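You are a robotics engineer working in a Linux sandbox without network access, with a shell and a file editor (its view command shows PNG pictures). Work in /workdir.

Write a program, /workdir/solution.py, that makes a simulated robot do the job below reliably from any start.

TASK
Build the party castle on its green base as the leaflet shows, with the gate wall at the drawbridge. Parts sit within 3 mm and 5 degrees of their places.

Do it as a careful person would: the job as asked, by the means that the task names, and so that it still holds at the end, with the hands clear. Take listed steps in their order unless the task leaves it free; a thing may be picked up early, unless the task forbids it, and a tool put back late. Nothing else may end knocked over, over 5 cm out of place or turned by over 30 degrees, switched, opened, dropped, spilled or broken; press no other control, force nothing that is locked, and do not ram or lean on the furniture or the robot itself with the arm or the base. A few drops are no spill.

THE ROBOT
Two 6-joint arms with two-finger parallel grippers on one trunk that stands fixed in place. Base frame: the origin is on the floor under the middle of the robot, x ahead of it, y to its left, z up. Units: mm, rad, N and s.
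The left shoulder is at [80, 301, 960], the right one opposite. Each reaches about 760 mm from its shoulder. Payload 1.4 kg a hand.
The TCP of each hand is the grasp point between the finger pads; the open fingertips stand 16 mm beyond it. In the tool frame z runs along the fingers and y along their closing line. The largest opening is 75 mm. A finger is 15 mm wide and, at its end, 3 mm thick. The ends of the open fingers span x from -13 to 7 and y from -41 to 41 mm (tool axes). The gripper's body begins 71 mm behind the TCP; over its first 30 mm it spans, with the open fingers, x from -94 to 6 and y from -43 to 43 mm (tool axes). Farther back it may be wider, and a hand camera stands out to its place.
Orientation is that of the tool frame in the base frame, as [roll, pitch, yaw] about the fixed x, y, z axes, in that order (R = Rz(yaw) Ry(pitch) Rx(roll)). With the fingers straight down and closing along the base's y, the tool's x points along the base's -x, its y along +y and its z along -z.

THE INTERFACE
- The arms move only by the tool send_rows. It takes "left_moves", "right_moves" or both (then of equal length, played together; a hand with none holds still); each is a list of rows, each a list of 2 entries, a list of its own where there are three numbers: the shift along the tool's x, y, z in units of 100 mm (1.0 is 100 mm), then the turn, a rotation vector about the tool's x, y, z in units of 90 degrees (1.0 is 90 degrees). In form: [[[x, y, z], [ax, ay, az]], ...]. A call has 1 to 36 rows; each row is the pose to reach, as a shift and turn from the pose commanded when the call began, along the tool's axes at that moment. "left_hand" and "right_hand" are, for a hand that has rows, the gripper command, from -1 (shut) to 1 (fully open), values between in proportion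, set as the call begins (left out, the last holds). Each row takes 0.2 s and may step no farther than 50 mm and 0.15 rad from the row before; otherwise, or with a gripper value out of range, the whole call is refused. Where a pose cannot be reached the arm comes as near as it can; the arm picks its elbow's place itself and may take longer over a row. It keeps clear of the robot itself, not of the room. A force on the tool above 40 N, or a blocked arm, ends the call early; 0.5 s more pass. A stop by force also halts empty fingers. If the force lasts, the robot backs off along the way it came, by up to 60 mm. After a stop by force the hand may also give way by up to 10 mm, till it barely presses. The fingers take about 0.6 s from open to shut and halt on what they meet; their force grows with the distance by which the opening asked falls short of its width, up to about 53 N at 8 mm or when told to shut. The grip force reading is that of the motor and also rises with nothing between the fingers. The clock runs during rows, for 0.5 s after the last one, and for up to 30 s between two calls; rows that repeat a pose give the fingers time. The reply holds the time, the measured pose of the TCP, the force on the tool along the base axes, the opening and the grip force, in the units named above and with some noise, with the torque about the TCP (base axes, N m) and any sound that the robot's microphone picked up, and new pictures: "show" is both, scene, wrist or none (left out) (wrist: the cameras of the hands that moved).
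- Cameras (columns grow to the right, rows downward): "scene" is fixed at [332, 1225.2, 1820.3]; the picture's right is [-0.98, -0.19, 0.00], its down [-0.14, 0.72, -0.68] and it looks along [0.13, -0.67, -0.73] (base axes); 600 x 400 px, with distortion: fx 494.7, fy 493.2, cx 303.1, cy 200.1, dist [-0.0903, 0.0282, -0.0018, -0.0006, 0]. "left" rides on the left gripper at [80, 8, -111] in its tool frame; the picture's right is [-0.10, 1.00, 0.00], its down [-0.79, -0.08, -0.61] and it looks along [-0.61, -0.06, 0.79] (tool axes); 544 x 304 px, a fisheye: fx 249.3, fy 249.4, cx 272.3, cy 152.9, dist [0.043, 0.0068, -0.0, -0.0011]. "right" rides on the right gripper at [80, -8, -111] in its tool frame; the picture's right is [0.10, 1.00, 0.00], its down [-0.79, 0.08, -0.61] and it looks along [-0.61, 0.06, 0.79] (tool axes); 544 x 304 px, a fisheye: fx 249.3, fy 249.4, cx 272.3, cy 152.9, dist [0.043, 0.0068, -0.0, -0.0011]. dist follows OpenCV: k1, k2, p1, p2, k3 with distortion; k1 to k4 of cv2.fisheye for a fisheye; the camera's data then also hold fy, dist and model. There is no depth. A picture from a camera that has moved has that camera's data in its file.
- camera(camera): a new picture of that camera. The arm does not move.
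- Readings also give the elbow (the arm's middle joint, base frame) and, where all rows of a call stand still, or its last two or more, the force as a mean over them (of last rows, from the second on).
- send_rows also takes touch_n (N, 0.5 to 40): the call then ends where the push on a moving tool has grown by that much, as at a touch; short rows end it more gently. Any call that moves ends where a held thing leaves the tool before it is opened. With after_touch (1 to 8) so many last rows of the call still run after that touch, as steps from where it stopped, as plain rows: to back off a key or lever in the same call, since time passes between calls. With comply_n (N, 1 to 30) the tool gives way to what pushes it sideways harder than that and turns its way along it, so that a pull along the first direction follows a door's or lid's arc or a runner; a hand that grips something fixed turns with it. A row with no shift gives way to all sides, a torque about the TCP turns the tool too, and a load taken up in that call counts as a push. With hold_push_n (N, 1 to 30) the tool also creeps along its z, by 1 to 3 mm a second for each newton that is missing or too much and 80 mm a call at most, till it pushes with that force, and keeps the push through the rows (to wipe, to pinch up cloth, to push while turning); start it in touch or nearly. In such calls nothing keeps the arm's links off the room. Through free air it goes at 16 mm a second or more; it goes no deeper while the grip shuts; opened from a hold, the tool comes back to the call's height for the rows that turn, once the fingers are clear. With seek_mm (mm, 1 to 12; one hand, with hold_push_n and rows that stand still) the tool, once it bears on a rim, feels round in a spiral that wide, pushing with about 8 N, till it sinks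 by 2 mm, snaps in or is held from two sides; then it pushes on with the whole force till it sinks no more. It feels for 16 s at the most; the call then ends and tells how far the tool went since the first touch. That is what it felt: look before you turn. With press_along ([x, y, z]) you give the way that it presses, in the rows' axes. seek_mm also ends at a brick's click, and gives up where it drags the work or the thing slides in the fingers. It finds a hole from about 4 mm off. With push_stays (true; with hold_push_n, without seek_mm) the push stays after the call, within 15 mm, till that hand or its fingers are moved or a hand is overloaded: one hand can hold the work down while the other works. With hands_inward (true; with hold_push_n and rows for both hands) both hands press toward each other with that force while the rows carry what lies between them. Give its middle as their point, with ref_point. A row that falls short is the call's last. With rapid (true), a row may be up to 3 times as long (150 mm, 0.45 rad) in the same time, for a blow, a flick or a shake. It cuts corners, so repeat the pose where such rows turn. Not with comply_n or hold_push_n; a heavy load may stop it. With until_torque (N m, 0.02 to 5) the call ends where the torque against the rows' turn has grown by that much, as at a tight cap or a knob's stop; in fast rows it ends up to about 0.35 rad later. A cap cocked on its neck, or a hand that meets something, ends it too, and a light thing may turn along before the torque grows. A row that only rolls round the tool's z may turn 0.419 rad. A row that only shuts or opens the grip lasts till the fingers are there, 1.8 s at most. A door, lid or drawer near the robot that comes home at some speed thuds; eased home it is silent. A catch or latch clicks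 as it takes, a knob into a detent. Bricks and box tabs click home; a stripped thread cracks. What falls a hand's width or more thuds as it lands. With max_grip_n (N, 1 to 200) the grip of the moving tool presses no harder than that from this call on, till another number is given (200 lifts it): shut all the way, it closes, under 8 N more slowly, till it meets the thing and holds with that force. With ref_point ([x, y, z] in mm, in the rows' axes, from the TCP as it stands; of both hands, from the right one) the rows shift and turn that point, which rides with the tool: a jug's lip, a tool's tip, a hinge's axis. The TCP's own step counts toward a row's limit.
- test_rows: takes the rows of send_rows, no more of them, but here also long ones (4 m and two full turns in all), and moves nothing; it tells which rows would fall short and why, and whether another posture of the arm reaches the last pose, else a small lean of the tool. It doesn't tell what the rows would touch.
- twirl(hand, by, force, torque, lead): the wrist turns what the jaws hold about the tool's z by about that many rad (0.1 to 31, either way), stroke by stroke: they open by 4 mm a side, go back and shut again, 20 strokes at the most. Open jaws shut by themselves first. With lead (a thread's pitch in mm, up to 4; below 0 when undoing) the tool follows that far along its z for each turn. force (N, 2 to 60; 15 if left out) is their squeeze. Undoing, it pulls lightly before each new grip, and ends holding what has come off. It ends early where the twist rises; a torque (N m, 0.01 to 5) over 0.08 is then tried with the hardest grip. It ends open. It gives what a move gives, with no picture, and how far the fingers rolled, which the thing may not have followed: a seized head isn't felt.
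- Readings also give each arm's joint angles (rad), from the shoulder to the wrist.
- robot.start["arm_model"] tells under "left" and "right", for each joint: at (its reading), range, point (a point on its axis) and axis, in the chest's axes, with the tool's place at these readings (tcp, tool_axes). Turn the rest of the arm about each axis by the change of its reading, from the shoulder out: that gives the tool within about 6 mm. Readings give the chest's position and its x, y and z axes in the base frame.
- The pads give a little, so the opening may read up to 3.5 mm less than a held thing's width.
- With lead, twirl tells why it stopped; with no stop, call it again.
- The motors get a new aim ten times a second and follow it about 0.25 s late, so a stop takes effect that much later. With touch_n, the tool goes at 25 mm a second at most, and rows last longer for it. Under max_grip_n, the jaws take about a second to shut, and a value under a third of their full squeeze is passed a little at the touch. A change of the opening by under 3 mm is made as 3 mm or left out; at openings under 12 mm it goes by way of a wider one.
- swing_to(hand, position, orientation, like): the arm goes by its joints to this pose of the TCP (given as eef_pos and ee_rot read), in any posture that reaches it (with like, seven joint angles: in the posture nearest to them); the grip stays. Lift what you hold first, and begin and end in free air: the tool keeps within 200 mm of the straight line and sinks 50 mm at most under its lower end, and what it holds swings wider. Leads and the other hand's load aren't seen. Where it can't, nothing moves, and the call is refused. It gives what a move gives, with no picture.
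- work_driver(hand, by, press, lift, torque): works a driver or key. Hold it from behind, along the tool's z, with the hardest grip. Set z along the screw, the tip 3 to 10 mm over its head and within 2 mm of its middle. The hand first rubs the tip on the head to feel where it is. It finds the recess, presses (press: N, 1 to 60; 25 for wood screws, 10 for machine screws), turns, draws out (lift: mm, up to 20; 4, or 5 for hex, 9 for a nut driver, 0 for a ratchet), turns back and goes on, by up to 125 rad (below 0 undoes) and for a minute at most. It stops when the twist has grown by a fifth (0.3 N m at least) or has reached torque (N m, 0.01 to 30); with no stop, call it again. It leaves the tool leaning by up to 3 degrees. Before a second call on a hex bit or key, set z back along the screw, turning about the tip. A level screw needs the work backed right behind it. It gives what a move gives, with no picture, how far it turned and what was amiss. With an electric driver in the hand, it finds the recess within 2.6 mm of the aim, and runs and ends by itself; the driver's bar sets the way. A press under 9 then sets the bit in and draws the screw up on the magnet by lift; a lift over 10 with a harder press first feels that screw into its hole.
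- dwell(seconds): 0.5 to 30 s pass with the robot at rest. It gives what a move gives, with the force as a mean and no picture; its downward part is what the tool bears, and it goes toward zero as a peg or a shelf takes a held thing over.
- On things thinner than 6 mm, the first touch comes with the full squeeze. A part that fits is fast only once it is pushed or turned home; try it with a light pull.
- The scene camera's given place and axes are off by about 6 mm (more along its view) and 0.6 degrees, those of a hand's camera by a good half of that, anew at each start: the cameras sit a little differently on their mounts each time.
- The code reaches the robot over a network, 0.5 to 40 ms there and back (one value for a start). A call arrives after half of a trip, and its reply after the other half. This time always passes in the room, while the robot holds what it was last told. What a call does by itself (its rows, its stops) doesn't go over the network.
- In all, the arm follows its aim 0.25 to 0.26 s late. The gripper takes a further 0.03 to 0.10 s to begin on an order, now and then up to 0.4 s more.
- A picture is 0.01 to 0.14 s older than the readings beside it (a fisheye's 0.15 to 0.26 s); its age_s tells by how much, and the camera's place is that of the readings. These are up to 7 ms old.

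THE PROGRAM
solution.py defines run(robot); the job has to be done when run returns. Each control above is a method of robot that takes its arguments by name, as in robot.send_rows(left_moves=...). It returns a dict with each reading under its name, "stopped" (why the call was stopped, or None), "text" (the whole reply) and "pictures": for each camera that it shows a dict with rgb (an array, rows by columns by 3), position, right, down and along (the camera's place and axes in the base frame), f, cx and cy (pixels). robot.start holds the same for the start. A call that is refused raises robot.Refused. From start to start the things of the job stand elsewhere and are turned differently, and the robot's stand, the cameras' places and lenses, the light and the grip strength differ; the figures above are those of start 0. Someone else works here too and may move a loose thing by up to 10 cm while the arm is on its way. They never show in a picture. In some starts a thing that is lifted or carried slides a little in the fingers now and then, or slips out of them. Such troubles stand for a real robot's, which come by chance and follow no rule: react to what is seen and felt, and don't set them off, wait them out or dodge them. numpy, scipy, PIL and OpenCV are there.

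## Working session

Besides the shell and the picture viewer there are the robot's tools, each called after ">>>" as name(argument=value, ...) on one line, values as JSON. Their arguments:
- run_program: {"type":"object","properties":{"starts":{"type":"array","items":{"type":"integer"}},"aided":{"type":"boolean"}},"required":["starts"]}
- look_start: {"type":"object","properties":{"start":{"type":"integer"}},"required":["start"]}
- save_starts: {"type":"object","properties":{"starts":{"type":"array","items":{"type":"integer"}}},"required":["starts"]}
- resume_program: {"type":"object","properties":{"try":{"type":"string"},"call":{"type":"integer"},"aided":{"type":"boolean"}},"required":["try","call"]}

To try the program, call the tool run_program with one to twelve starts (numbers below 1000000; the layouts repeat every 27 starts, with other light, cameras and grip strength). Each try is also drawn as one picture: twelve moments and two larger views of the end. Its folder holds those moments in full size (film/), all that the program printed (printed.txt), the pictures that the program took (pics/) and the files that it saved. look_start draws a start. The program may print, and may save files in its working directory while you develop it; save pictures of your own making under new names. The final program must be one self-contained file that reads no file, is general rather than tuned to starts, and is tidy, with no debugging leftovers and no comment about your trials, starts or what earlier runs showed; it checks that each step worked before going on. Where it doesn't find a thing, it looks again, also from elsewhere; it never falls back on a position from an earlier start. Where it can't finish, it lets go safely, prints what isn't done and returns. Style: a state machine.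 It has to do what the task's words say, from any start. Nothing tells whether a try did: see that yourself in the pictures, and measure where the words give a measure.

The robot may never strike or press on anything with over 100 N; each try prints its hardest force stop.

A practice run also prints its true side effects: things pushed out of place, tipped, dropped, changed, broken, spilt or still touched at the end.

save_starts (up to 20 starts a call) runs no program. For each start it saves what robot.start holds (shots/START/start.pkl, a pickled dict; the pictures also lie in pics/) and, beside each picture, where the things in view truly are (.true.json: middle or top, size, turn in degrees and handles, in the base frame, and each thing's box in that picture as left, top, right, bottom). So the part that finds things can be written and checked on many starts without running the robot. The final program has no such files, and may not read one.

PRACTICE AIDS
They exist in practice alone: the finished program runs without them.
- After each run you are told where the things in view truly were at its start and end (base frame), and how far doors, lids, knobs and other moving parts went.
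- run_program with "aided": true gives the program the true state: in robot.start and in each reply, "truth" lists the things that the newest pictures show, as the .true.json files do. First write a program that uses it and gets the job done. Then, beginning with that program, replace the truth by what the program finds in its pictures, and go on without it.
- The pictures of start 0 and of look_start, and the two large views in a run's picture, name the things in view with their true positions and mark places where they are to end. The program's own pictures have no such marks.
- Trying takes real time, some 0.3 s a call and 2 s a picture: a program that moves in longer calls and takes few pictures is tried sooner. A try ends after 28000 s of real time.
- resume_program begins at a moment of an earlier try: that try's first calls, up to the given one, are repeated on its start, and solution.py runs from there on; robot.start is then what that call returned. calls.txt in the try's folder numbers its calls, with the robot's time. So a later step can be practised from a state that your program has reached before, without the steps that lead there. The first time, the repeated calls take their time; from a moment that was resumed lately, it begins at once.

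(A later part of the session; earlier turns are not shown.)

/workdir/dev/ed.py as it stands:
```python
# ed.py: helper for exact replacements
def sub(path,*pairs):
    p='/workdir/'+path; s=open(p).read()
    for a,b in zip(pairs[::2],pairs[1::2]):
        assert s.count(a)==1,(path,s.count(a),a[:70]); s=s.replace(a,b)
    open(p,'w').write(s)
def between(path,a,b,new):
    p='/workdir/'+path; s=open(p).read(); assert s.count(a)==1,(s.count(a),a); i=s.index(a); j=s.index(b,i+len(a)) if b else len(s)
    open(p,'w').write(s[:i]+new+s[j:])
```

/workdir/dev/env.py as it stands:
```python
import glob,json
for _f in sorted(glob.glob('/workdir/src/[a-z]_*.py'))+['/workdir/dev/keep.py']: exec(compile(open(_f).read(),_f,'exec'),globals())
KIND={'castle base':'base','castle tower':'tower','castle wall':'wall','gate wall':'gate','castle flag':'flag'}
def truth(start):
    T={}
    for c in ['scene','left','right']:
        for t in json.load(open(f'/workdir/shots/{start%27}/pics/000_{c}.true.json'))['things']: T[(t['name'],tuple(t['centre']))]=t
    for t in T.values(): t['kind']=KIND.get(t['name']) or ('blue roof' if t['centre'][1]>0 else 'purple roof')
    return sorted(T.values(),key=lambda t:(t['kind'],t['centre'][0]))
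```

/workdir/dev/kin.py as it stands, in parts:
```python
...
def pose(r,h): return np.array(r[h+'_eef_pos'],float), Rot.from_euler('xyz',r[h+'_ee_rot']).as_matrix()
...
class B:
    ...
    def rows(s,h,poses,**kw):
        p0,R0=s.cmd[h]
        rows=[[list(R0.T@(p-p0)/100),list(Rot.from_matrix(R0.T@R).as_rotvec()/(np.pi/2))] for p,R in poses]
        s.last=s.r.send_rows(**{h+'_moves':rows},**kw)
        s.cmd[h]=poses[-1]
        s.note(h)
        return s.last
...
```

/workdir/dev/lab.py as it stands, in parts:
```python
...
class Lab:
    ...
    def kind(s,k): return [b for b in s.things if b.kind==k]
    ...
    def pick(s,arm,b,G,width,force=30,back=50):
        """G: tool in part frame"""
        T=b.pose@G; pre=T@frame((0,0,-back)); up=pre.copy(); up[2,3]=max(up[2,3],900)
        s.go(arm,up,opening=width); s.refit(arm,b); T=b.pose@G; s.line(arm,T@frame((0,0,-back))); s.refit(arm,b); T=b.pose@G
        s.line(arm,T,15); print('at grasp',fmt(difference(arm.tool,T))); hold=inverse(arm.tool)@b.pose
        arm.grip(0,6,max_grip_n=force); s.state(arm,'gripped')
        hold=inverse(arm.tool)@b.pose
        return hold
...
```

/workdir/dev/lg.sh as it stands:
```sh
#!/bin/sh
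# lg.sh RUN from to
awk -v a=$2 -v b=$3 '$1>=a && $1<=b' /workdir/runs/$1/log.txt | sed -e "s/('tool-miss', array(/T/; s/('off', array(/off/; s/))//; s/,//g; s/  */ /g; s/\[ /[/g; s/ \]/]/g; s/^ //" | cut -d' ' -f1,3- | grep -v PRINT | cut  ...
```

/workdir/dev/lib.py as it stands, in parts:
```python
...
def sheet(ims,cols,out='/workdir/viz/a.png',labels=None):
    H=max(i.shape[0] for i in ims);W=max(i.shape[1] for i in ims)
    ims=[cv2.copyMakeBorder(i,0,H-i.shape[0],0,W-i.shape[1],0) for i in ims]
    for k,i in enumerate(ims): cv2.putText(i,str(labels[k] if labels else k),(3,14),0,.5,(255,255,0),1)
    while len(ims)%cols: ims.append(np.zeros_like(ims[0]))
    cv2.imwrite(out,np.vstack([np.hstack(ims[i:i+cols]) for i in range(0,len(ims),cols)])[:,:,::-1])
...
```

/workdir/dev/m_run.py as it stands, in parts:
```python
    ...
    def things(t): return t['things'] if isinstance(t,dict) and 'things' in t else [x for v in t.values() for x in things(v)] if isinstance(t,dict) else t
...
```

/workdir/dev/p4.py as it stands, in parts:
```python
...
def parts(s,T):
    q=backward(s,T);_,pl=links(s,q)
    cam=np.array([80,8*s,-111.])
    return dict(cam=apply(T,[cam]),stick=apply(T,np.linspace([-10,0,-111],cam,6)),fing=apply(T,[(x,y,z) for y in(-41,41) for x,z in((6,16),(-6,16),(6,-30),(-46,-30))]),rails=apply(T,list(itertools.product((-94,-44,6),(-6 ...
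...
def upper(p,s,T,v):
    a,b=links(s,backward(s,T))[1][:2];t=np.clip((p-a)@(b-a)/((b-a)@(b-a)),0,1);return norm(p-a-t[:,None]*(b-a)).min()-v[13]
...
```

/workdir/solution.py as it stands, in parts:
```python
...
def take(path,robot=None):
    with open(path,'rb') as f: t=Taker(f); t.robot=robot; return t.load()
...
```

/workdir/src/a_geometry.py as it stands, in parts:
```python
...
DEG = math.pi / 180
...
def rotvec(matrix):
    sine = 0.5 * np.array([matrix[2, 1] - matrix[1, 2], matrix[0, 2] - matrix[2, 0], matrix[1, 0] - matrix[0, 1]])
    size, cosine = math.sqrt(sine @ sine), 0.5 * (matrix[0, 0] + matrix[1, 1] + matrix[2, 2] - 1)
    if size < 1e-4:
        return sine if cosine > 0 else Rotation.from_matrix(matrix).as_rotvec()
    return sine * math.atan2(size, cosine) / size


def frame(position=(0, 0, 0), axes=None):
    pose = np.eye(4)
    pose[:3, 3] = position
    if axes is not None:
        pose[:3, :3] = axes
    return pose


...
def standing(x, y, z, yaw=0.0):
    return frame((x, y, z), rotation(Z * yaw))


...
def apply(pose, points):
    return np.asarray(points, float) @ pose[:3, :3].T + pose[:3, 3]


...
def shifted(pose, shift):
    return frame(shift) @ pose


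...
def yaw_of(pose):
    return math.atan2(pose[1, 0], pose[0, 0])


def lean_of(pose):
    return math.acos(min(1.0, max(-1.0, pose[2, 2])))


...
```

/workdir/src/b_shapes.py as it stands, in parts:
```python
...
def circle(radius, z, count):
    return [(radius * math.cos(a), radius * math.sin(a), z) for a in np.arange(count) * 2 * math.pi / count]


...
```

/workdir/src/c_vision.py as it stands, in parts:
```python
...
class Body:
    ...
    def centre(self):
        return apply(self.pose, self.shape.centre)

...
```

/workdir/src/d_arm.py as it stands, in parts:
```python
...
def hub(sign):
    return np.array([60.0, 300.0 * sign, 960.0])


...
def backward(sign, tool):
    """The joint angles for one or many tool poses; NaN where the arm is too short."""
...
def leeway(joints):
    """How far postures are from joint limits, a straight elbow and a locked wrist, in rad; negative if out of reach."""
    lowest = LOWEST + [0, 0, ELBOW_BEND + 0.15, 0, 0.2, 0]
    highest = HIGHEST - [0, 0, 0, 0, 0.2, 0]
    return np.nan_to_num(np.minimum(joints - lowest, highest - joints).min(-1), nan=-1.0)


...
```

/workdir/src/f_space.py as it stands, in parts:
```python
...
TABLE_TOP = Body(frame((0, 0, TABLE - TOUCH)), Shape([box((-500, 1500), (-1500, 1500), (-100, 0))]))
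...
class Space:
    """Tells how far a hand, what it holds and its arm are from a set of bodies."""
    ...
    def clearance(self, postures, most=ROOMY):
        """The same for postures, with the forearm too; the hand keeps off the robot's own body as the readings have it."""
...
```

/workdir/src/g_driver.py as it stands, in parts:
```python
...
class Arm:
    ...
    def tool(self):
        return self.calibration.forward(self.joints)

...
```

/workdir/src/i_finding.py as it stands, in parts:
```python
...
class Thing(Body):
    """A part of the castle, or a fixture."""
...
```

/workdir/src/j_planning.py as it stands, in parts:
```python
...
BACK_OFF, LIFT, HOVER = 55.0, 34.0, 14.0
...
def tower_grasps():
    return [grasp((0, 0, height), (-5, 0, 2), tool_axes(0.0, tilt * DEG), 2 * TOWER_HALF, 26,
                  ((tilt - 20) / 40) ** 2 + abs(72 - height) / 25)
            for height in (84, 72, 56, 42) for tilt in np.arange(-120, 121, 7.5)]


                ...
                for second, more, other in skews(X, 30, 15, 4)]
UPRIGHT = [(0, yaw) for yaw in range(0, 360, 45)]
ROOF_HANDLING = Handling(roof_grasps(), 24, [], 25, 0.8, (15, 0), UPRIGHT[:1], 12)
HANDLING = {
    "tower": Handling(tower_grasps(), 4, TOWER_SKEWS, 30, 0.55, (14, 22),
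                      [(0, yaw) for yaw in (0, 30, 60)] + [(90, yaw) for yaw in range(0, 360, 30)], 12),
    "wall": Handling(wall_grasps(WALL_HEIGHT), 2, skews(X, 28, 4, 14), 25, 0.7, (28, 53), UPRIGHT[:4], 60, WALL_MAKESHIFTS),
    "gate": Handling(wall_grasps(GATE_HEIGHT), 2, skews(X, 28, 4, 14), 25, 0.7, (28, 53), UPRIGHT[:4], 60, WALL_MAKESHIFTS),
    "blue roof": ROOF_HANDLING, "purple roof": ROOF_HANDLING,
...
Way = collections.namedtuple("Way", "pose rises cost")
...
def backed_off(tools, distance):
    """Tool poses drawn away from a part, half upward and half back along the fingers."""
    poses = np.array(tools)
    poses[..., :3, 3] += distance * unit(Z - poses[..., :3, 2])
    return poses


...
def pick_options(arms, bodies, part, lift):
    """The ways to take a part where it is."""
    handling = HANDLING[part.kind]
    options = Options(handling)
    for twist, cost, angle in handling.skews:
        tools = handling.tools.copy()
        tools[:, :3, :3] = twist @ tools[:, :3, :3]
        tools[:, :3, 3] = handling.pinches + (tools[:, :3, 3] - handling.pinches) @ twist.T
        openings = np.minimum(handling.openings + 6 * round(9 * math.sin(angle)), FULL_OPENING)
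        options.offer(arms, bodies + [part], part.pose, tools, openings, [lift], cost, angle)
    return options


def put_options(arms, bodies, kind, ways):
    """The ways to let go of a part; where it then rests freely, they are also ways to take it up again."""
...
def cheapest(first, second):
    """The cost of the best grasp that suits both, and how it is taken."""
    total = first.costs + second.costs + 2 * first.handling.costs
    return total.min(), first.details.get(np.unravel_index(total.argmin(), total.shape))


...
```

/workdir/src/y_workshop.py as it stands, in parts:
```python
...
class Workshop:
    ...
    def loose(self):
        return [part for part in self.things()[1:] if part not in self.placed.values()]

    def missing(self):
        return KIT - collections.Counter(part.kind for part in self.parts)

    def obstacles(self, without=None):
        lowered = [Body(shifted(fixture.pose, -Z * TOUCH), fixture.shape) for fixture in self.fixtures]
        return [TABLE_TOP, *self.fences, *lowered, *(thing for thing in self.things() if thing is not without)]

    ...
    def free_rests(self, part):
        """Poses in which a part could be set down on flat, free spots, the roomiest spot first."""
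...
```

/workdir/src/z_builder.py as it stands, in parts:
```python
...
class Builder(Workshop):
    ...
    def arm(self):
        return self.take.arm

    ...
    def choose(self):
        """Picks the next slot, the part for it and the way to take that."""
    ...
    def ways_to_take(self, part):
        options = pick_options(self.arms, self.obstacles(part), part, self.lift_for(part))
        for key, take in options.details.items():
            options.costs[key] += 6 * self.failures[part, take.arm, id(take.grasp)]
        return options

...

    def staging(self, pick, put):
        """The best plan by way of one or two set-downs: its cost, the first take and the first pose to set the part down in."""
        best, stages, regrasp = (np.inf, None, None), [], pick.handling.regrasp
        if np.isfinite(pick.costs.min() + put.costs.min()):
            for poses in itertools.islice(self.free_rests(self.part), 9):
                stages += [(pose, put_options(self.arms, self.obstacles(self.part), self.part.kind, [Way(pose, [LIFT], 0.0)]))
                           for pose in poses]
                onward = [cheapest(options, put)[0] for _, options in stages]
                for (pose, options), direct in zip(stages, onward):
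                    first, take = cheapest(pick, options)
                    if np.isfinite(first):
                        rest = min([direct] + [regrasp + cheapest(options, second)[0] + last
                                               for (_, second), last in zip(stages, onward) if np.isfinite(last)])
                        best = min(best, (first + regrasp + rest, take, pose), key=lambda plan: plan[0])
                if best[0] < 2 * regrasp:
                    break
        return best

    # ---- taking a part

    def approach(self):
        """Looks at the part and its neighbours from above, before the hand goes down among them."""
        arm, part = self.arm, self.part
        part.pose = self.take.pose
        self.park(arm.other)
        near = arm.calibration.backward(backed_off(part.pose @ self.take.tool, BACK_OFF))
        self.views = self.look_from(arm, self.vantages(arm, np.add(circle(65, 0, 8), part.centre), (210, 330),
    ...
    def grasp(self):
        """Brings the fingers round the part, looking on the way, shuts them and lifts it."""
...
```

>>> run_program(starts=[123,126,129,133,134], aided=true)

```text
start 123: the program ran to its end; ended at 198 s after 99 calls; force stops 0; side effects: none; picture: runs/033_start123/film.png
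truly, at the start (base frame, mm): castle base middle [400.0, 0.0, 739.0], turned -90.0 degrees; castle tower middle [409.0, 409.0, 794.0], turned -130.0 degrees; castle wall middle [419.0, -247.0, 770.0], turned -93.0 degrees; tower roof middle [266.0, 403.0, 766.0], turned 88.0 degrees; castle flag middle [288.0, 196.0, 769.0], turned -87.0 degrees; castle tower middle [380.0, 304.0, 794.0], turned -91.0 degrees; castle wall middle [295.0, -241.0, 770.0], turned -93.0 degrees; tower roof middle [249.0, -352.0, 766.0], turned 11.0 degrees; castle flag middle [350.0, 200.0, 769.0], turned -87.0 degrees; castle tower middle [488.0, 520.0, 752.0], turned 101.0 degrees; castle wall middle [481.0, -250.0, 770.0], turned -93.0 degrees; tower roof middle [289.0, -464.0, 757.0], turned 1.0 degrees; castle flag middle [412.0, 203.0, 769.0], turned -87.0 degrees; castle tower middle [488.0, 297.0, 794.0], turned -28.0 degrees; gate wall middle [357.0, -244.0, 778.0], turned -93.0 degrees; tower roof middle [254.0, 317.0, 766.0], turned -87.0 degrees
truly, at the end (base frame, mm): castle base middle [400.0, 0.0, 739.0], turned -90.0 degrees; castle tower middle [409.0, 409.0, 794.0], turned -130.0 degrees; castle wall middle [419.0, -247.0, 770.0], turned -93.0 degrees; tower roof middle [266.0, 403.0, 766.0], turned 88.0 degrees; castle flag middle [288.0, 196.0, 769.0], turned -87.0 degrees; castle tower middle [380.0, 304.0, 794.0], turned -91.0 degrees; castle wall middle [295.0, -241.0, 770.0], turned -93.0 degrees; tower roof middle [249.0, -352.0, 766.0], turned 11.0 degrees; castle flag middle [350.0, 200.0, 769.0], turned -87.0 degrees; castle tower middle [488.0, 520.0, 752.0], turned 101.0 degrees; castle wall middle [481.0, -250.0, 770.0], turned -93.0 degrees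; tower roof middle [289.0, -464.0, 757.0], turned 1.0 degrees; castle flag middle [412.0, 203.0, 769.0], turned -87.0 degrees; castle tower middle [488.0, 297.0, 794.0], turned -28.0 degrees; gate wall middle [357.0, -244.0, 778.0], turned -93.0 degrees; tower roof middle [254.0, 317.0, 766.0], turned -87.0 degrees
0 placed

start 126: the program ran to its end; ended at 192 s after 99 calls; force stops 0; side effects: none; picture: runs/033_start126/film.png
truly, at the start (base frame, mm): castle base middle [481.0, 93.0, 739.0], turned -2.0 degrees; castle tower middle [742.0, 303.0, 785.0], turned -3.0 degrees; castle wall middle [569.0, -184.0, 770.0], turned -88.0 degrees; tower roof middle [639.0, 356.0, 766.0], turned -109.0 degrees; castle flag middle [426.0, 271.0, 769.0], turned -92.0 degrees; castle tower middle [527.0, 371.0, 794.0], turned -96.0 degrees; castle wall middle [445.0, -189.0, 770.0], turned -88.0 degrees; tower roof middle [374.0, -102.0, 762.0], turned 91.0 degrees; castle flag middle [488.0, 270.0, 769.0], turned -92.0 degrees; castle tower middle [651.0, 583.0, 752.0], turned 169.0 degrees; castle wall middle [631.0, -181.0, 770.0], turned -88.0 degrees; tower roof middle [520.0, -432.0, 757.0], turned -31.0 degrees; castle flag middle [550.0, 268.0, 769.0], turned -92.0 degrees; castle tower middle [724.0, 443.0, 785.0], turned -72.0 degrees; gate wall middle [507.0, -186.0, 778.0], turned -88.0 degrees; tower roof middle [475.0, 448.0, 766.0], turned 132.0 degrees
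truly, at the end (base frame, mm): castle base middle [481.0, 93.0, 739.0], turned -2.0 degrees; castle tower middle [742.0, 303.0, 785.0], turned -3.0 degrees; castle wall middle [569.0, -184.0, 770.0], turned -88.0 degrees; tower roof middle [639.0, 356.0, 766.0], turned -109.0 degrees; castle flag middle [426.0, 271.0, 769.0], turned -92.0 degrees; castle tower middle [527.0, 371.0, 794.0], turned -96.0 degrees; castle wall middle [445.0, -189.0, 770.0], turned -88.0 degrees; tower roof middle [374.0, -102.0, 762.0], turned 91.0 degrees; castle flag middle [488.0, 270.0, 769.0], turned -92.0 degrees; castle tower middle [651.0, 583.0, 752.0], turned 169.0 degrees; castle wall middle [631.0, -181.0, 770.0], turned -88.0 degrees; tower roof middle [520.0, -432.0, 757.0], turned -31.0 degrees; castle flag middle [550.0, 268.0, 769.0], turned -92.0 degrees; castle tower middle [724.0, 443.0, 785.0], turned -72.0 degrees; gate wall middle [507.0, -186.0, 778.0], turned -88.0 degrees; tower roof middle [475.0, 448.0, 766.0], turned 132.0 degrees
0 placed

start 129: the program ran to its end; ended at 188 s after 99 calls; force stops 0; side effects: none; picture: runs/033_start129/film.png
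truly, at the start (base frame, mm): castle base middle [450.0, 100.0, 739.0], turned -90.0 degrees; castle tower middle [404.0, 633.0, 752.0], turned 0.0 degrees; castle wall middle [461.0, -155.0, 770.0], turned -90.0 degrees; tower roof middle [297.0, 604.0, 757.0], turned -94.0 degrees; castle flag middle [337.0, 313.0, 769.0], turned -90.0 degrees; castle tower middle [353.0, 443.0, 794.0], turned 10.0 degrees; castle wall middle [337.0, -155.0, 770.0], turned -90.0 degrees; tower roof middle [342.0, -266.0, 766.0], turned 118.0 degrees; castle flag middle [399.0, 313.0, 769.0], turned -90.0 degrees; castle tower middle [565.0, 451.0, 794.0], turned 64.0 degrees; castle wall middle [523.0, -155.0, 770.0], turned -90.0 degrees; tower roof middle [595.0, -356.0, 761.0], turned 0.0 degrees; castle flag middle [461.0, 313.0, 769.0], turned -90.0 degrees; castle tower middle [592.0, 609.0, 785.0], turned -57.0 degrees; gate wall middle [399.0, -155.0, 778.0], turned -90.0 degrees; tower roof middle [289.0, 218.0, 757.0], turned 106.0 degrees
truly, at the end (base frame, mm): castle base middle [450.0, 100.0, 739.0], turned -90.0 degrees; castle tower middle [404.0, 633.0, 752.0], turned 0.0 degrees; castle wall middle [461.0, -155.0, 770.0], turned -90.0 degrees; tower roof middle [297.0, 604.0, 757.0], turned -94.0 degrees; castle flag middle [337.0, 313.0, 769.0], turned -90.0 degrees; castle tower middle [353.0, 443.0, 794.0], turned 10.0 degrees; castle wall middle [337.0, -155.0, 770.0], turned -90.0 degrees; tower roof middle [342.0, -266.0, 766.0], turned 118.0 degrees; castle flag middle [399.0, 313.0, 769.0], turned -90.0 degrees; castle tower middle [565.0, 451.0, 794.0], turned 64.0 degrees; castle wall middle [523.0, -155.0, 770.0], turned -90.0 degrees; tower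 roof middle [595.0, -356.0, 761.0], turned 0.0 degrees; castle flag middle [461.0, 313.0, 769.0], turned -90.0 degrees; castle tower middle [592.0, 609.0, 785.0], turned -57.0 degrees; gate wall middle [399.0, -155.0, 778.0], turned -90.0 degrees; tower roof middle [289.0, 218.0, 757.0], turned 106.0 degrees
0 placed

start 133: the program ran to its end; ended at 187 s after 99 calls; force stops 0; side effects: none; picture: runs/033_start133/film.png
truly, at the start (base frame, mm): castle base middle [505.0, 53.0, 739.0], turned -104.0 degrees; castle tower middle [483.0, 582.0, 785.0], turned -138.0 degrees; castle wall middle [548.0, -190.0, 770.0], turned -90.0 degrees; tower roof middle [367.0, 460.0, 762.0], turned -102.0 degrees; castle flag middle [437.0, 263.0, 769.0], turned -90.0 degrees; castle tower middle [535.0, 365.0, 794.0], turned -94.0 degrees; castle wall middle [424.0, -189.0, 770.0], turned -90.0 degrees; tower roof middle [433.0, -320.0, 766.0], turned -70.0 degrees; castle flag middle [499.0, 263.0, 769.0], turned -90.0 degrees; castle tower middle [716.0, 561.0, 752.0], turned 149.0 degrees; castle wall middle [610.0, -191.0, 770.0], turned -90.0 degrees; tower roof middle [596.0, -410.0, 757.0], turned -106.0 degrees; castle flag middle [561.0, 263.0, 769.0], turned -90.0 degrees; castle tower middle [659.0, 361.0, 794.0], turned -6.0 degrees; gate wall middle [486.0, -190.0, 778.0], turned -90.0 degrees; tower roof middle [449.0, 444.0, 766.0], turned -2.0 degrees
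truly, at the end (base frame, mm): castle base middle [505.0, 53.0, 739.0], turned -104.0 degrees; castle tower middle [483.0, 582.0, 785.0], turned -138.0 degrees; castle wall middle [548.0, -190.0, 770.0], turned -90.0 degrees; tower roof middle [367.0, 460.0, 762.0], turned -102.0 degrees; castle flag middle [437.0, 263.0, 769.0], turned -90.0 degrees; castle tower middle [535.0, 365.0, 794.0], turned -94.0 degrees; castle wall middle [424.0, -189.0, 770.0], turned -90.0 degrees; tower roof middle [433.0, -320.0, 766.0], turned -70.0 degrees; castle flag middle [499.0, 263.0, 769.0], turned -90.0 degrees; castle tower middle [716.0, 561.0, 752.0], turned 149.0 degrees; castle wall middle [610.0, -191.0, 770.0], turned -90.0 degrees; tower roof middle [596.0, -410.0, 757.0], turned -106.0 degrees; castle flag middle [561.0, 263.0, 769.0], turned -90.0 degrees; castle tower middle [659.0, 361.0, 794.0], turned -6.0 degrees; gate wall middle [486.0, -190.0, 778.0], turned -90.0 degrees; tower roof middle [449.0, 444.0, 766.0], turned -2.0 degrees
0 placed

start 134: the program ran to its end; ended at 195 s after 99 calls; force stops 0; side effects: none; picture: runs/033_start134/film.png
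truly, at the start (base frame, mm): castle base middle [400.0, 100.0, 739.0], turned -90.0 degrees; castle tower middle [351.0, 648.0, 785.0], turned 94.0 degrees; castle wall middle [411.0, -155.0, 770.0], turned -90.0 degrees; tower roof middle [285.0, 500.0, 766.0], turned -90.0 degrees; castle flag middle [287.0, 313.0, 769.0], turned -90.0 degrees; castle tower middle [393.0, 475.0, 794.0], turned 87.0 degrees; castle wall middle [287.0, -155.0, 770.0], turned -90.0 degrees; tower roof middle [229.0, -143.0, 764.0], turned 174.0 degrees; castle flag middle [349.0, 313.0, 769.0], turned -90.0 degrees; castle tower middle [507.0, 609.0, 785.0], turned 83.0 degrees; castle wall middle [473.0, -155.0, 770.0], turned -90.0 degrees; tower roof middle [259.0, -360.0, 763.0], turned -68.0 degrees; castle flag middle [411.0, 313.0, 769.0], turned -90.0 degrees; castle tower middle [570.0, 414.0, 779.0], turned -168.0 degrees; gate wall middle [349.0, -155.0, 778.0], turned -90.0 degrees; tower roof middle [219.0, 409.0, 762.0], turned -173.0 degrees
truly, at the end (base frame, mm): castle base middle [400.0, 100.0, 739.0], turned -90.0 degrees; castle tower middle [351.0, 648.0, 785.0], turned 94.0 degrees; castle wall middle [411.0, -155.0, 770.0], turned -90.0 degrees; tower roof middle [285.0, 500.0, 766.0], turned -90.0 degrees; castle flag middle [287.0, 313.0, 769.0], turned -90.0 degrees; castle tower middle [393.0, 475.0, 794.0], turned 87.0 degrees; castle wall middle [287.0, -155.0, 770.0], turned -90.0 degrees; tower roof middle [229.0, -143.0, 764.0], turned 174.0 degrees; castle flag middle [349.0, 313.0, 769.0], turned -90.0 degrees; castle tower middle [507.0, 609.0, 785.0], turned 83.0 degrees; castle wall middle [473.0, -155.0, 770.0], turned -90.0 degrees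; tower roof middle [259.0, -360.0, 763.0], turned -68.0 degrees; castle flag middle [411.0, 313.0, 769.0], turned -90.0 degrees; castle tower middle [570.0, 414.0, 779.0], turned -168.0 degrees; gate wall middle [349.0, -155.0, 778.0], turned -90.0 degrees; tower roof middle [219.0, 409.0, 762.0], turned -173.0 degrees
0 placed
```

```bash
cd /workdir && mkdir -p cks && for r in runs/029_* runs/031_* runs/033_*; do s=${r##*start}; f=$(ls $r/ck_*.pkl | sed 's/.*ck_//; s/.pkl//' | sort -n | head -1); cp $r/ck_$f.pkl cks/$((s%27)).pkl; done; ls cks; grep -h found runs/033_*/log.txt | grep -o "tower[^f]*\|missing.*\|('leaflet[^)]*" | tr '\n' ' ' | sed 's/  */ /g; s/missing/\n/g'; cat > dev/t44.py <<'EOF'
exec(open('/workdir/dev/env.py').read())
N=int(sys.argv[2]) if len(sys.argv)>2 else 4
for s in eval(sys.argv[1]):
    b=take(f'cks/{s}.pkl'); out=[]; t=time.time()
    for a in b.arms: a.read=a.aim=a.parked.copy()
    if s==6 and b.missing(): b.parts.append(Thing('tower',standing(323,590,730,53*DEG)))
    c0=cheapest; seen=[]
    for step in range(30):
        if len(b.placed)>=N: break
        b.take=None; r=b.choose()
        if r!=b.approach: out.append('STUCK'); break
        k=b.take; T=k.pose@k.tool; p=b.part; lying=lean_of(p.pose)>.5
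        pk=b.ways_to_take(p); key=[q for q,v in pk.details.items() if v.grasp is k.grasp and v.arm is k.arm][0]
        tag=f"{p.kind[0].upper()}{k.arm.side[0].upper()}{pk.costs[key]:.0f}"
        if lying or b.rest is not None or k.skew: tag+=f"({'lie' if lying else ''}{np.int32(p.centre[:2])} ax{math.atan2(p.pose[1,2],p.pose[0,2])/DEG*lying:.0f} h{k.grasp.pinch[2]:.0f} t{math.acos(-T[2,2])/DEG:.0f}/{math.acos(-k.grasp.tool[2,2])/DEG:.0f} s{k.skew/DEG:.0f})"
        if b.rest is None: p.pose=b.base.pose@b.slot.pose; p.stance=b.slot.pose; b.placed[b.slot]=p
        else: p.pose=b.rest; tag+='>'
        out.append(tag)
    print(s,' '.join(o for o in out if len(o)>3),'%.0fs'%(time.time()-t),flush=True)
EOF
python3 dev/t44.py "[0,6,8,12,14,15,17,18,20,21,25,26]"
```

```text
0.pkl
12.pkl
14.pkl
15.pkl
17.pkl
18.pkl
2.pkl
20.pkl
21.pkl
25.pkl
26.pkl
3.pkl
4.pkl
5.pkl
6.pkl
7.pkl
8.pkl
tower[373 304 794]L0 tower[482 298 794]L0 tower[402 409 794]L0 tower[483 521 752]L90 ('leaflet', [613, 366] 
 {} tower[729 439 785]L0 tower[748 299 785]L0 tower[530 368 794]L0 tower[654 580 757]L96 ('leaflet', [793, 383] 
 {} tower[358 441 794]L0 tower[571 449 794]L0 tower[599 608 785]L0 tower[410 631 752]L90 ('leaflet', [694, 423] 
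 {} tower[662 363 794]L0 tower[720 564 752]L90 tower[537 367 794]L0 tower[484 584 785]L0 ('leaflet', [823, 367] 
 {} tower[581 406 779]L55 tower[404 469 794]L0 tower[520 601 785]L0 tower[364 643 785]L0 
 {} 0 TL3(lie[501 633] ax102 h56 t22/112 s10)> TL0(lie[395 495] ax120 h72 t45/45 s0) 9s
6 TL0(lie[387 538] ax122 h72 t38/52 s0) STUCK 6s
8 TL1(lie[561 305] ax-36 h72 t15/105 s0)> TL0(lie[530 480] ax120 h72 t45/45 s0) 10s
12 TL0(lie[506 515] ax65 h72 t7/98 s0)> TL0(lie[440 390] ax120 h72 t45/45 s0)> 12s
14 STUCK 5s
15 TL12(lie[483 521] ax89 h72 t35/60 s15) 9s
17 TL2([655 640] ax-0 h72 t60/60 s12) TL2([725 581] ax-0 h72 t68/68 s12) STUCK 4s
18 STUCK 4s
20 TL0(lie[202 561] ax134 h72 t38/52 s0) TL4(lie[590 563] ax51 h56 t30/120 s10)> TL0(lie[350 420] ax120 h72 t45/45 s0) 9s
21 TL12(lie[410 631] ax90 h72 t21/75 s15) 6s
25 STUCK 5s
26 TL0(lie[581 406] ax11 h72 t27/82 s0)> TL2(lie[425 450] ax120 h72 t45/45 s0) 7s
```

```bash
cd /workdir && cat > dev/t45.py <<'EOF'
exec(open('/workdir/dev/env.py').read())
ims=[]
for s in eval(sys.argv[1]):
    b=take(f'cks/{s}.pkl'); im=np.full((560,440,3),255,np.uint8)
    P=lambda p:np.int32(np.column_stack([(p[:,0]-100)*.55,(800-p[:,1])*.55]))
    for r in(300,400,500,600,700): cv2.circle(im,tuple(P(hub(1)[None])[0].tolist()),int(r*.55),(220,220,220),1)
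    for t in b.fixtures+b.things():
        cv2.polylines(im,[cv2.convexHull(P(t.corners))],True,(0,0,200) if t.kind=='tower' else (0,0,0),1)
        if t.kind=='tower': cv2.circle(im,tuple(P(apply(t.pose,Z*105)[None])[0].tolist()),3,(255,0,0),-1)
    print(s,[(f.kind,np.int32(f.pose[:2,3]).tolist(),round(yaw_of(f.pose)/DEG)) for f in b.fixtures])
    ims.append(im)
sheet(ims,3,labels=eval(sys.argv[1]))
EOF
python3 dev/t45.py "[6,14,17,18,25,20]"; grep -o "('leaflet[^)]*" runs/033_start134/log.txt
```

```text
6 [('leaflet', [736, 445], -3), ('rack', [494, -256], 1), ('stand', [486, 342], 6)]
14 [('leaflet', [736, 418], 8), ('rack', [480, -260], 0), ('stand', [480, 363], 0)]
17 [('leaflet', [783, 498], 3), ('rack', [548, -174], 17), ('stand', [523, 448], 0)]
18 [('leaflet', [793, 383], 6), ('rack', [541, -244], 2), ('stand', [526, 364], -2)]
25 [('leaflet', [823, 367], 2), ('rack', [518, -243], 0), ('stand', [531, 362], 0)]
20 [('leaflet', [652, 378], 0), ('rack', [387, -259], 0), ('stand', [389, 361], 0)]
```

View /workdir/viz/a.png

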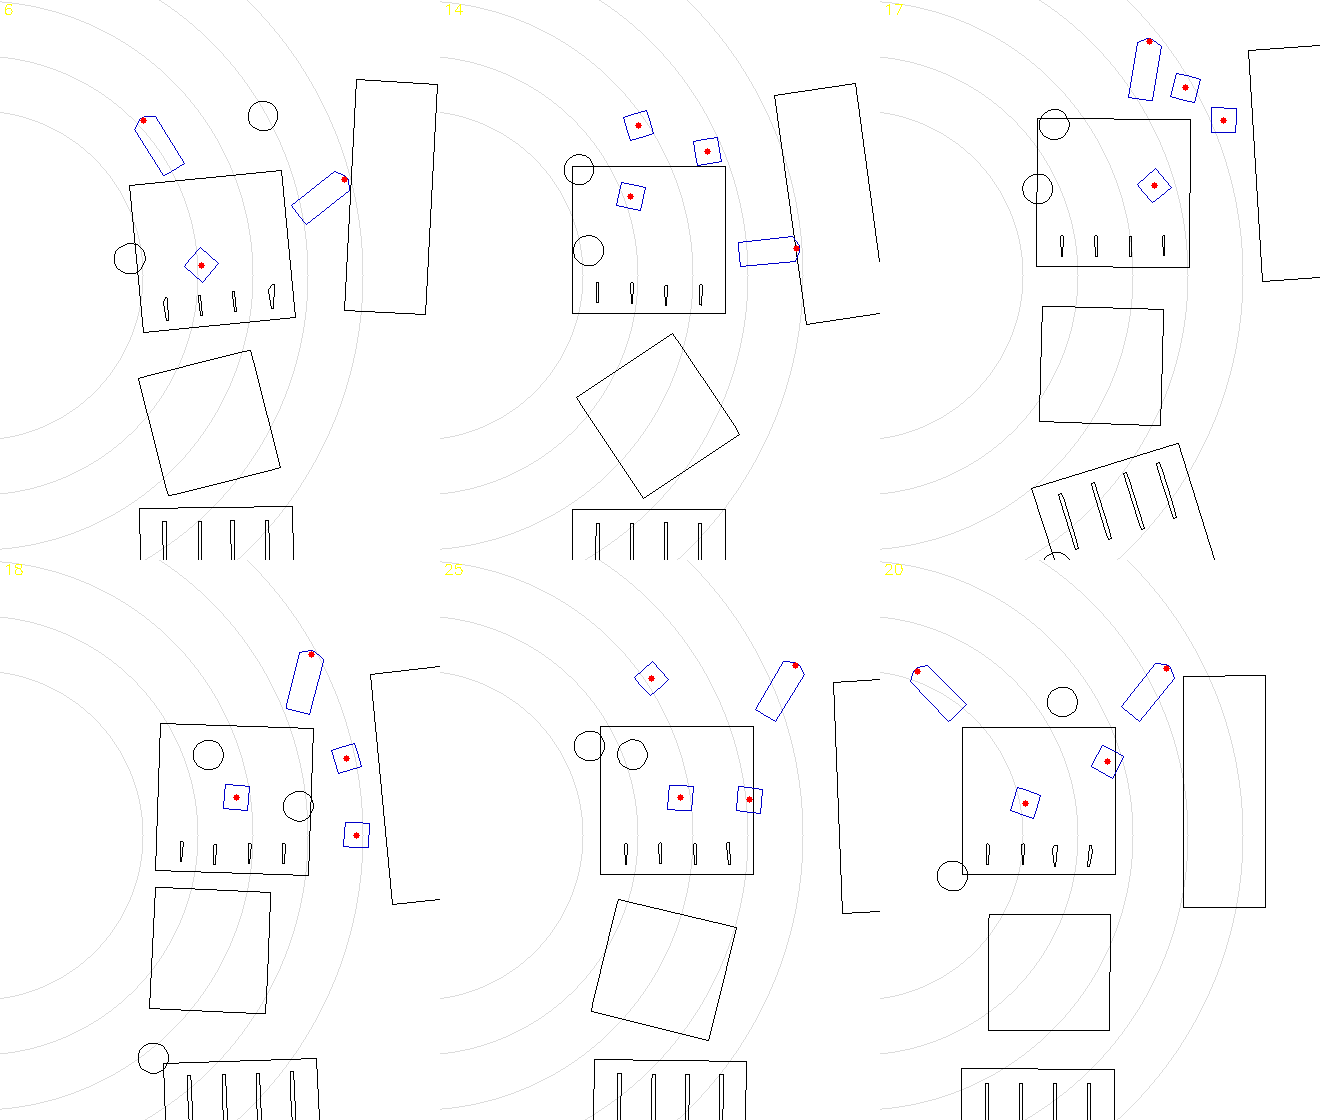

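```bash
cd /workdir && cat > /tmp/e.py <<'EOF'
exec(open('dev/ed.py').read())
sub('src/j_planning.py','''                  ((tilt - 20) / 40) ** 2 + abs(72 - height) / 25)
            for height in (84, 72, 56, 42) for tilt in np.arange(-120, 121, 7.5)]''','''                  min(((tilt - 20) / 40) ** 2, 5 + abs(tilt) / 60) + abs(72 - height) / 25)
            for height in (84, 72, 56, 42, 28) for tilt in np.arange(-150, 151, 7.5)]''')
between('src/z_builder.py','    def staging(self, pick, put):','    # ---- taking a part','''    def staging(self, pick, put):
        """The best plan by way of up to three set-downs: its cost, the first take and the first pose to set the part down in."""
        best, poses, stages, regrasp = (np.inf, None, None), [], [], pick.handling.regrasp
        if np.isfinite(pick.costs.min() + put.costs.min()):
            for more in filter(None, itertools.islice(self.free_rests(self.part), 14)):
                poses += more
                stages += [put_options(self.arms, self.obstacles(self.part), self.part.kind, [Way(pose, [LIFT], 0.0)]) for pose in more]
                costs = np.array([(stage.costs + pick.handling.costs).ravel() for stage in stages])
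                hops = np.array([regrasp + (own + costs).min(1) for own in costs])
                onward = np.array([cheapest(stage, put)[0] for stage in stages])
                for _ in range(2):
                    onward = np.minimum(onward, (hops + onward).min(1))
                firsts = [cheapest(pick, stage) for stage in stages]
                best = min(((first + regrasp + rest, take, pose) for (first, take), rest, pose in zip(firsts, onward, poses)),
                           key=lambda plan: plan[0])
                if best[0] < 2 * regrasp:
                    break
        return best

''')
EOF
python3 /tmp/e.py; grep -n "taking a part" src/z_builder.py; python3 dev/t44.py "[0,6,8,12,14,15,17,18,20,21,25,26]"
```

```text
183:    # ---- taking a part
0 TL1(lie[501 633] ax102 h56 t15/105 s0)> TL0(lie[395 495] ax150 h72 t45/45 s0) 11s
6 TL0(lie[387 538] ax122 h72 t38/52 s0) TL1(lie[686 442] ax38 h56 t45/135 s0)> TL1(lie[440 420] ax-60 h72 t23/68 s0) 12s
8 TL0(lie[561 305] ax-36 h56 t8/98 s0)> TL0(lie[320 405] ax120 h84 t45/45 s0) 15s
12 TL0(lie[506 515] ax65 h72 t7/98 s0)> TL0(lie[335 495] ax120 h72 t45/45 s0)> 18s
14 TL1(lie[699 342] ax6 h72 t45/135 s0)> TL1(lie[485 420] ax-60 h56 t23/68 s0)> 13s
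15 TL12(lie[483 521] ax89 h72 t35/60 s15) 12s
17 TL2([655 640] ax-0 h72 t60/60 s12) TL2([725 581] ax-0 h72 t68/68 s12) TL2(lie[582 674] ax81 h28 t45/135 s0)> TL7(lie[530 480] ax-60 h84 t15/75 s20)> 12s
18 TL3(lie[654 580] ax76 h28 t48/142 s12)> TL2(lie[440 360] ax-0 h72 t15/75 s0)> 11s
20 TL0(lie[202 561] ax134 h72 t38/52 s0) TL1(lie[590 563] ax51 h72 t37/128 s0)> TL0(lie[350 420] ax120 h72 t45/45 s0) 14s
21 TL12(lie[410 631] ax90 h72 t21/75 s15) 7s
25 STUCK 6s
26 TL0(lie[581 406] ax11 h72 t27/82 s0)> TL2(lie[425 450] ax120 h72 t45/45 s0) 9s
```

```bash
cd /workdir && cat > dev/t46.py <<'EOF'
exec(open('/workdir/dev/env.py').read())
b=take(f'cks/{sys.argv[1]}.pkl'); p=[p for p in b.loose() if p.kind=='tower' and lean_of(p.pose)>.5][int(sys.argv[2])]
for a in b.arms: a.read=a.aim=a.parked.copy()
b.parts=[q for q in b.parts if q is p or q.kind!='tower']
a=b.arms[0]; H=HANDLING['tower']; rows=[]
for twist,cost,angle in H.skews:
    tools=H.tools.copy(); tools[:,:3,:3]=twist@tools[:,:3,:3]; tools[:,:3,3]=H.pinches+(tools[:,:3,3]-H.pinches)@twist.T
    T=((p.pose@H.symmetries)[:,None]@tools).reshape(-1,4,4)
    seq=[T,backed_off(T,20),backed_off(T,BACK_OFF),shifted(T,Z*LIFT)]
    J=np.array([a.calibration.backward(t) for t in seq]); lw=a.calibration.leeway(J); ok=np.flatnonzero(lw.min(0)>-.02)
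    if not len(ok): continue
    sp=Space(a,b.obstacles(),min(75,70+6*round(9*math.sin(angle)))); cl=np.array([sp.clearance(j[ok],12.) for j in J])
    ct=Space(a,[TABLE_TOP],75).clearance(J[0][ok],12.); cp=Space(a,[p],75).clearance(J[0][ok],12.); cf=Space(a,b.fixtures,75).clearance(J[0][ok],12.)
    for i,k in enumerate(ok):
        g=H.grasps[k%len(H.grasps)]; rows.append((-cl[:,i].min(),f"h{g.pinch[2]:.0f} inpart {math.acos(-g.tool[2,2])/DEG:.0f} tilt {math.acos(-T[k,2,2])/DEG:.0f} skew {(rotvec(twist)/DEG).round()} lee {lw[:,k].min():.2f} clear {cl[:,i].round(1)} table {ct[i]:.1f} part {cp[i]:.1f} fix {cf[i]:.1f}"))
for r in sorted(rows)[:10]: print(r[1])
print(b.ways_to_take(p).costs.min(1))
EOF
python3 dev/t46.py 25 0
```

```text
h28 inpart 142 tilt 53 skew [30.  0.  0.] lee 0.04 clear [-5.   3.6 10.   5.2] table 4.3 part 2.1 fix -8.0
h28 inpart 135 tilt 52 skew [ 30.  -3. -12.] lee 0.05 clear [-5.   3.1 12.   3. ] table 0.6 part 1.7 fix -8.0
h28 inpart 128 tilt 53 skew [ 30.  -6. -23.] lee 0.02 clear [-5.7  2.7 12.  -0.7] table -5.6 part -1.4 fix -8.7
h28 inpart 142 tilt 56 skew [ 15.  -2. -12.] lee 0.26 clear [-7.9  1.2 12.   8.5] table -7.1 part 3.5 fix -8.0
h42 inpart 142 tilt 56 skew [ 15.  -2. -12.] lee 0.04 clear [-7.9  1.2 12.   8.5] table -7.1 part 0.6 fix -8.0
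h28 inpart 150 tilt 55 skew [30.  3. 12.] lee 0.02 clear [-9.1  3.7  7.   3.8] table 0.2 part 2.2 fix -8.3
h28 inpart 142 tilt 56 skew [  0.   0. -24.] lee 0.28 clear [-9.1  5.6 12.   5. ] table -7.2 part 4.4 fix -7.7
h42 inpart 142 tilt 56 skew [  0.   0. -24.] lee 0.07 clear [-9.1  5.6 12.   5. ] table -7.2 part 4.4 fix -7.7
h28 inpart 135 tilt 55 skew [ 15.  -3. -24.] lee 0.30 clear [-9.2  5.5 12.   3.2] table -6.8 part 1.3 fix -9.4
h42 inpart 135 tilt 55 skew [ 15.  -3. -24.] lee 0.09 clear [-9.2  5.5 12.   3.2] table -6.8 part -0.8 fix -9.4
[inf inf]
```

```bash
cd /workdir && cat > /tmp/e.py <<'EOF'
exec(open('dev/ed.py').read())
sub('src/j_planning.py','''    for twist, cost, angle in handling.skews:
        tools = handling.tools.copy()
''','''    for (short, price), (twist, cost, angle) in itertools.product(SHORT_GRIPS[:1 + (part.kind == "tower")], handling.skews):
        tools = handling.tools @ frame(-Z * short)
''')
sub('src/j_planning.py','''tools, openings, [lift], cost, angle)''','''tools, openings, [lift], cost + price, angle)''')
sub('src/j_planning.py','''UPRIGHT = [''','''SHORT_GRIPS = [(0, 0.0), (12, 3.0)]  # how far the fingers may stop short on a tower, and the cost of that
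UPRIGHT = [''')
EOF
python3 /tmp/e.py; python3 dev/t44.py "[6,15,17,18,21,25]"
```

```text
6 TL0(lie[387 538] ax122 h72 t38/52 s0) TL1(lie[686 442] ax38 h56 t45/135 s0)> TL1(lie[440 420] ax-60 h72 t23/68 s0) 16s
15 TL8(lie[483 521] ax89 h84 t32/68 s24) 20s
17 TL2([655 640] ax-0 h72 t60/60 s12) TL2([725 581] ax-0 h72 t68/68 s12) TL2(lie[582 674] ax81 h28 t45/135 s0)> TL6(lie[530 480] ax-60 h84 t15/75 s10)> 17s
18 TL3(lie[654 580] ax76 h28 t48/142 s12)> TL2(lie[440 360] ax-0 h72 t15/75 s0)> 16s
21 TL8(lie[410 631] ax90 h72 t28/75 s24) 12s
25 STUCK 10s
```

```bash
cd /workdir && dev/lg.sh 031_start101 99 106 200; sed -n '100,107p;243,247p' runs/031_start101/calls.txt | cut -c1-200; ls runs/031_start101/film; cat dev/ov.py | head -30
```

```text
99 found gate[356 -204 778]L0 wall[418 -204 770]L0 wall[480 -204 770]L0 wall[294 -205 771]L0 blue roof[431 541 757]L0 blue roof[227 225 762]L13 purple roof[269 -317 766]L0 purple roof[436 -416 762]L13
99 CHOOSE
99 -> front right tower [202 561 752] left pinch [0. 0. 72.] tilt 38 in part 52 skew 0 open 70.0 rest None cpu 2
99 APPROACH
104 GRASP
104 confirm tower True [0.3 0.2 1.1 0.3 0.2 0.1] 218:221 T[24.3 74.4 186.1 18.1 -11.6 -0.9] true [-9 -2 -1] L90 Y10
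105 TROUBLE stopped in row 4 (left hand): the arm was blocked; the commanded pose is now the measured one
105 RECOVER
105 CHOOSE
105 -> front right tower [513 433 794] left pinch [0. 0. 72.] tilt 22 in part 23 skew 0 open 70.0 rest None cpu 2
105 APPROACH
100 218.2 s send_rows
101 218.9 s swing_to
102 223.3 s send_rows
103 223.3 s camera
104 224.9 s send_rows
105 226.2 s send_rows
106 233.9 s send_rows
107 233.9 s camera
243 405.3 s camera
244 406.5 s send_rows
245 407.7 s send_rows
246 410.0 s send_rows
247 410.0 s camera
00_0s.png
01_31s.png
02_53s.png
03_83s.png
04_117s.png
05_156s.png
06_189s.png
07_263s.png
08_329s.png
09_406s.png
10_485s.png
11_585s.png
# ov.py RUN call [call...] [-c crop] : overlays of the fits made on the pictures of these calls
import sys,pickle,glob,cv2,numpy as np
a=sys.argv[1:]; crop=0; cols=2; sc=1.5
for k in('-c','-n','-s'):
    if k in a:
        i=a.index(k); v=float(a[i+1]); del a[i:i+2]
        if k=='-c': crop=int(v)
        elif k=='-n': cols=int(v)
        else: sc=v
r=glob.glob('/workdir/runs/'+a[0])[0]; F=pickle.load(open(r+'/fits.pkl','rb')); ims=[]
import os
pics=sorted((p for p in glob.glob(r+'/pics/*.png') if not os.path.basename(p).startswith('000_')),key=lambda p:int(os.path.basename(p).split('_')[0]))
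calls=[int(l.split()[0]) for l in open(r+'/calls.txt') if l.split()[-1]=='camera']; M=dict(zip(calls[::-1],pics[::-1]))
for n in map(int,a[1:]):
    p=[M[n]] if n in M else []
    if not p: print('no picture',n); continue
    im=cv2.resize(cv2.imread(p[0]),None,fx=sc,fy=sc,interpolation=cv2.INTER_CUBIC); f=[x for x in F if x[1]==n]; c=np.array(im.shape[1::-1])/2
    if f:
        P=f[-1][3]; c=(np.median(P[:,:2],0)+.5)*sc
        for u,v,e in P:
            x,y=int(round((u+.5)*sc-.5)),int(round((v+.5)*sc-.5)); im[max(y,0):max(y+1+(sc>2),0),max(x,0):max(x+1+(sc>2),0)]=(0,0,255) if np.isnan(e) else (0,255,255) if abs(e)>1 else (255,255,0)
    if crop: im=cv2.getRectSubPix(im,(crop,crop),(int(c[0]),int(c[1])))
    im=im[::-1,::-1].copy(); cv2.putText(im,f'{n} {f[-1][0] if f else ""}',(3,14),0,.5,(0,255,255),1); ims.append(im)
while len(ims)%cols: ims.append(0*ims[0])
cv2.imwrite('/workdir/viz/a.png',np.vstack([np.hstack(ims[i:i+cols]) for i in range(0,len(ims),cols)]))
```

```bash
cd /workdir && python3 - <<'EOF'
import cv2,numpy as np
a=cv2.imread('runs/031_start101/film/09_406s.png'); b=cv2.imread('runs/031_start101/film/00_0s.png'); print(a.shape)
cv2.imwrite('viz/a.png',np.hstack([cv2.resize(x[100:,150:],None,fx=1.6,fy=1.6) for x in (b,a)]))
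EOF
sed -i 's/tools=H.tools.copy();/tools=H.tools@frame(-Z*float(sys.argv[3]));/' dev/t46.py; python3 dev/t46.py 25 0 12 | head -5;  python3 dev/t46.py 25 0 18 | head -5
```

```text
(400, 640, 3)
h28 inpart 135 tilt 49 skew [ 15.  -2. -12.] lee 0.04 clear [ 3.9  6.7 12.  12. ] table 7.5 part 3.9 fix 6.5
h28 inpart 142 tilt 53 skew [20.  0.  0.] lee 0.11 clear [ 2.3  6.2 12.   8.7] table 11.7 part 5.4 fix -0.7
h28 inpart 135 tilt 52 skew [ 30.  -3. -12.] lee 0.26 clear [ 2.1  2.6 12.   8.9] table 8.0 part 2.1 fix -0.6
h28 inpart 142 tilt 53 skew [30.  0.  0.] lee 0.25 clear [ 2.   3.3 12.   5.7] table 11.7 part 2.0 fix -0.7
h28 inpart 128 tilt 53 skew [ 30.  -6. -23.] lee 0.24 clear [ 1.5  3.1 12.   6.5] table 1.6 part 1.5 fix -1.5
h28 inpart 142 tilt 53 skew [20.  0.  0.] lee 0.20 clear [ 5.5  6.  12.   8.9] table 12.0 part 5.5 fix 3.0
h28 inpart 135 tilt 49 skew [ 15.  -2. -12.] lee 0.15 clear [ 4.7  6.4 12.  12. ] table 11.4 part 4.7 fix 10.4
h42 inpart 135 tilt 50 skew [  0.   0. -24.] lee 0.05 clear [ 4.   9.8 12.  10. ] table 4.0 part 5.3 fix 12.0
h28 inpart 135 tilt 50 skew [  0.   0. -24.] lee 0.27 clear [ 4.   9.8 12.  10. ] table 4.0 part 5.3 fix 12.0
h28 inpart 142 tilt 53 skew [30.  0.  0.] lee 0.33 clear [ 3.4  3.8 12.   5.6] table 12.0 part 3.4 fix 3.0
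```

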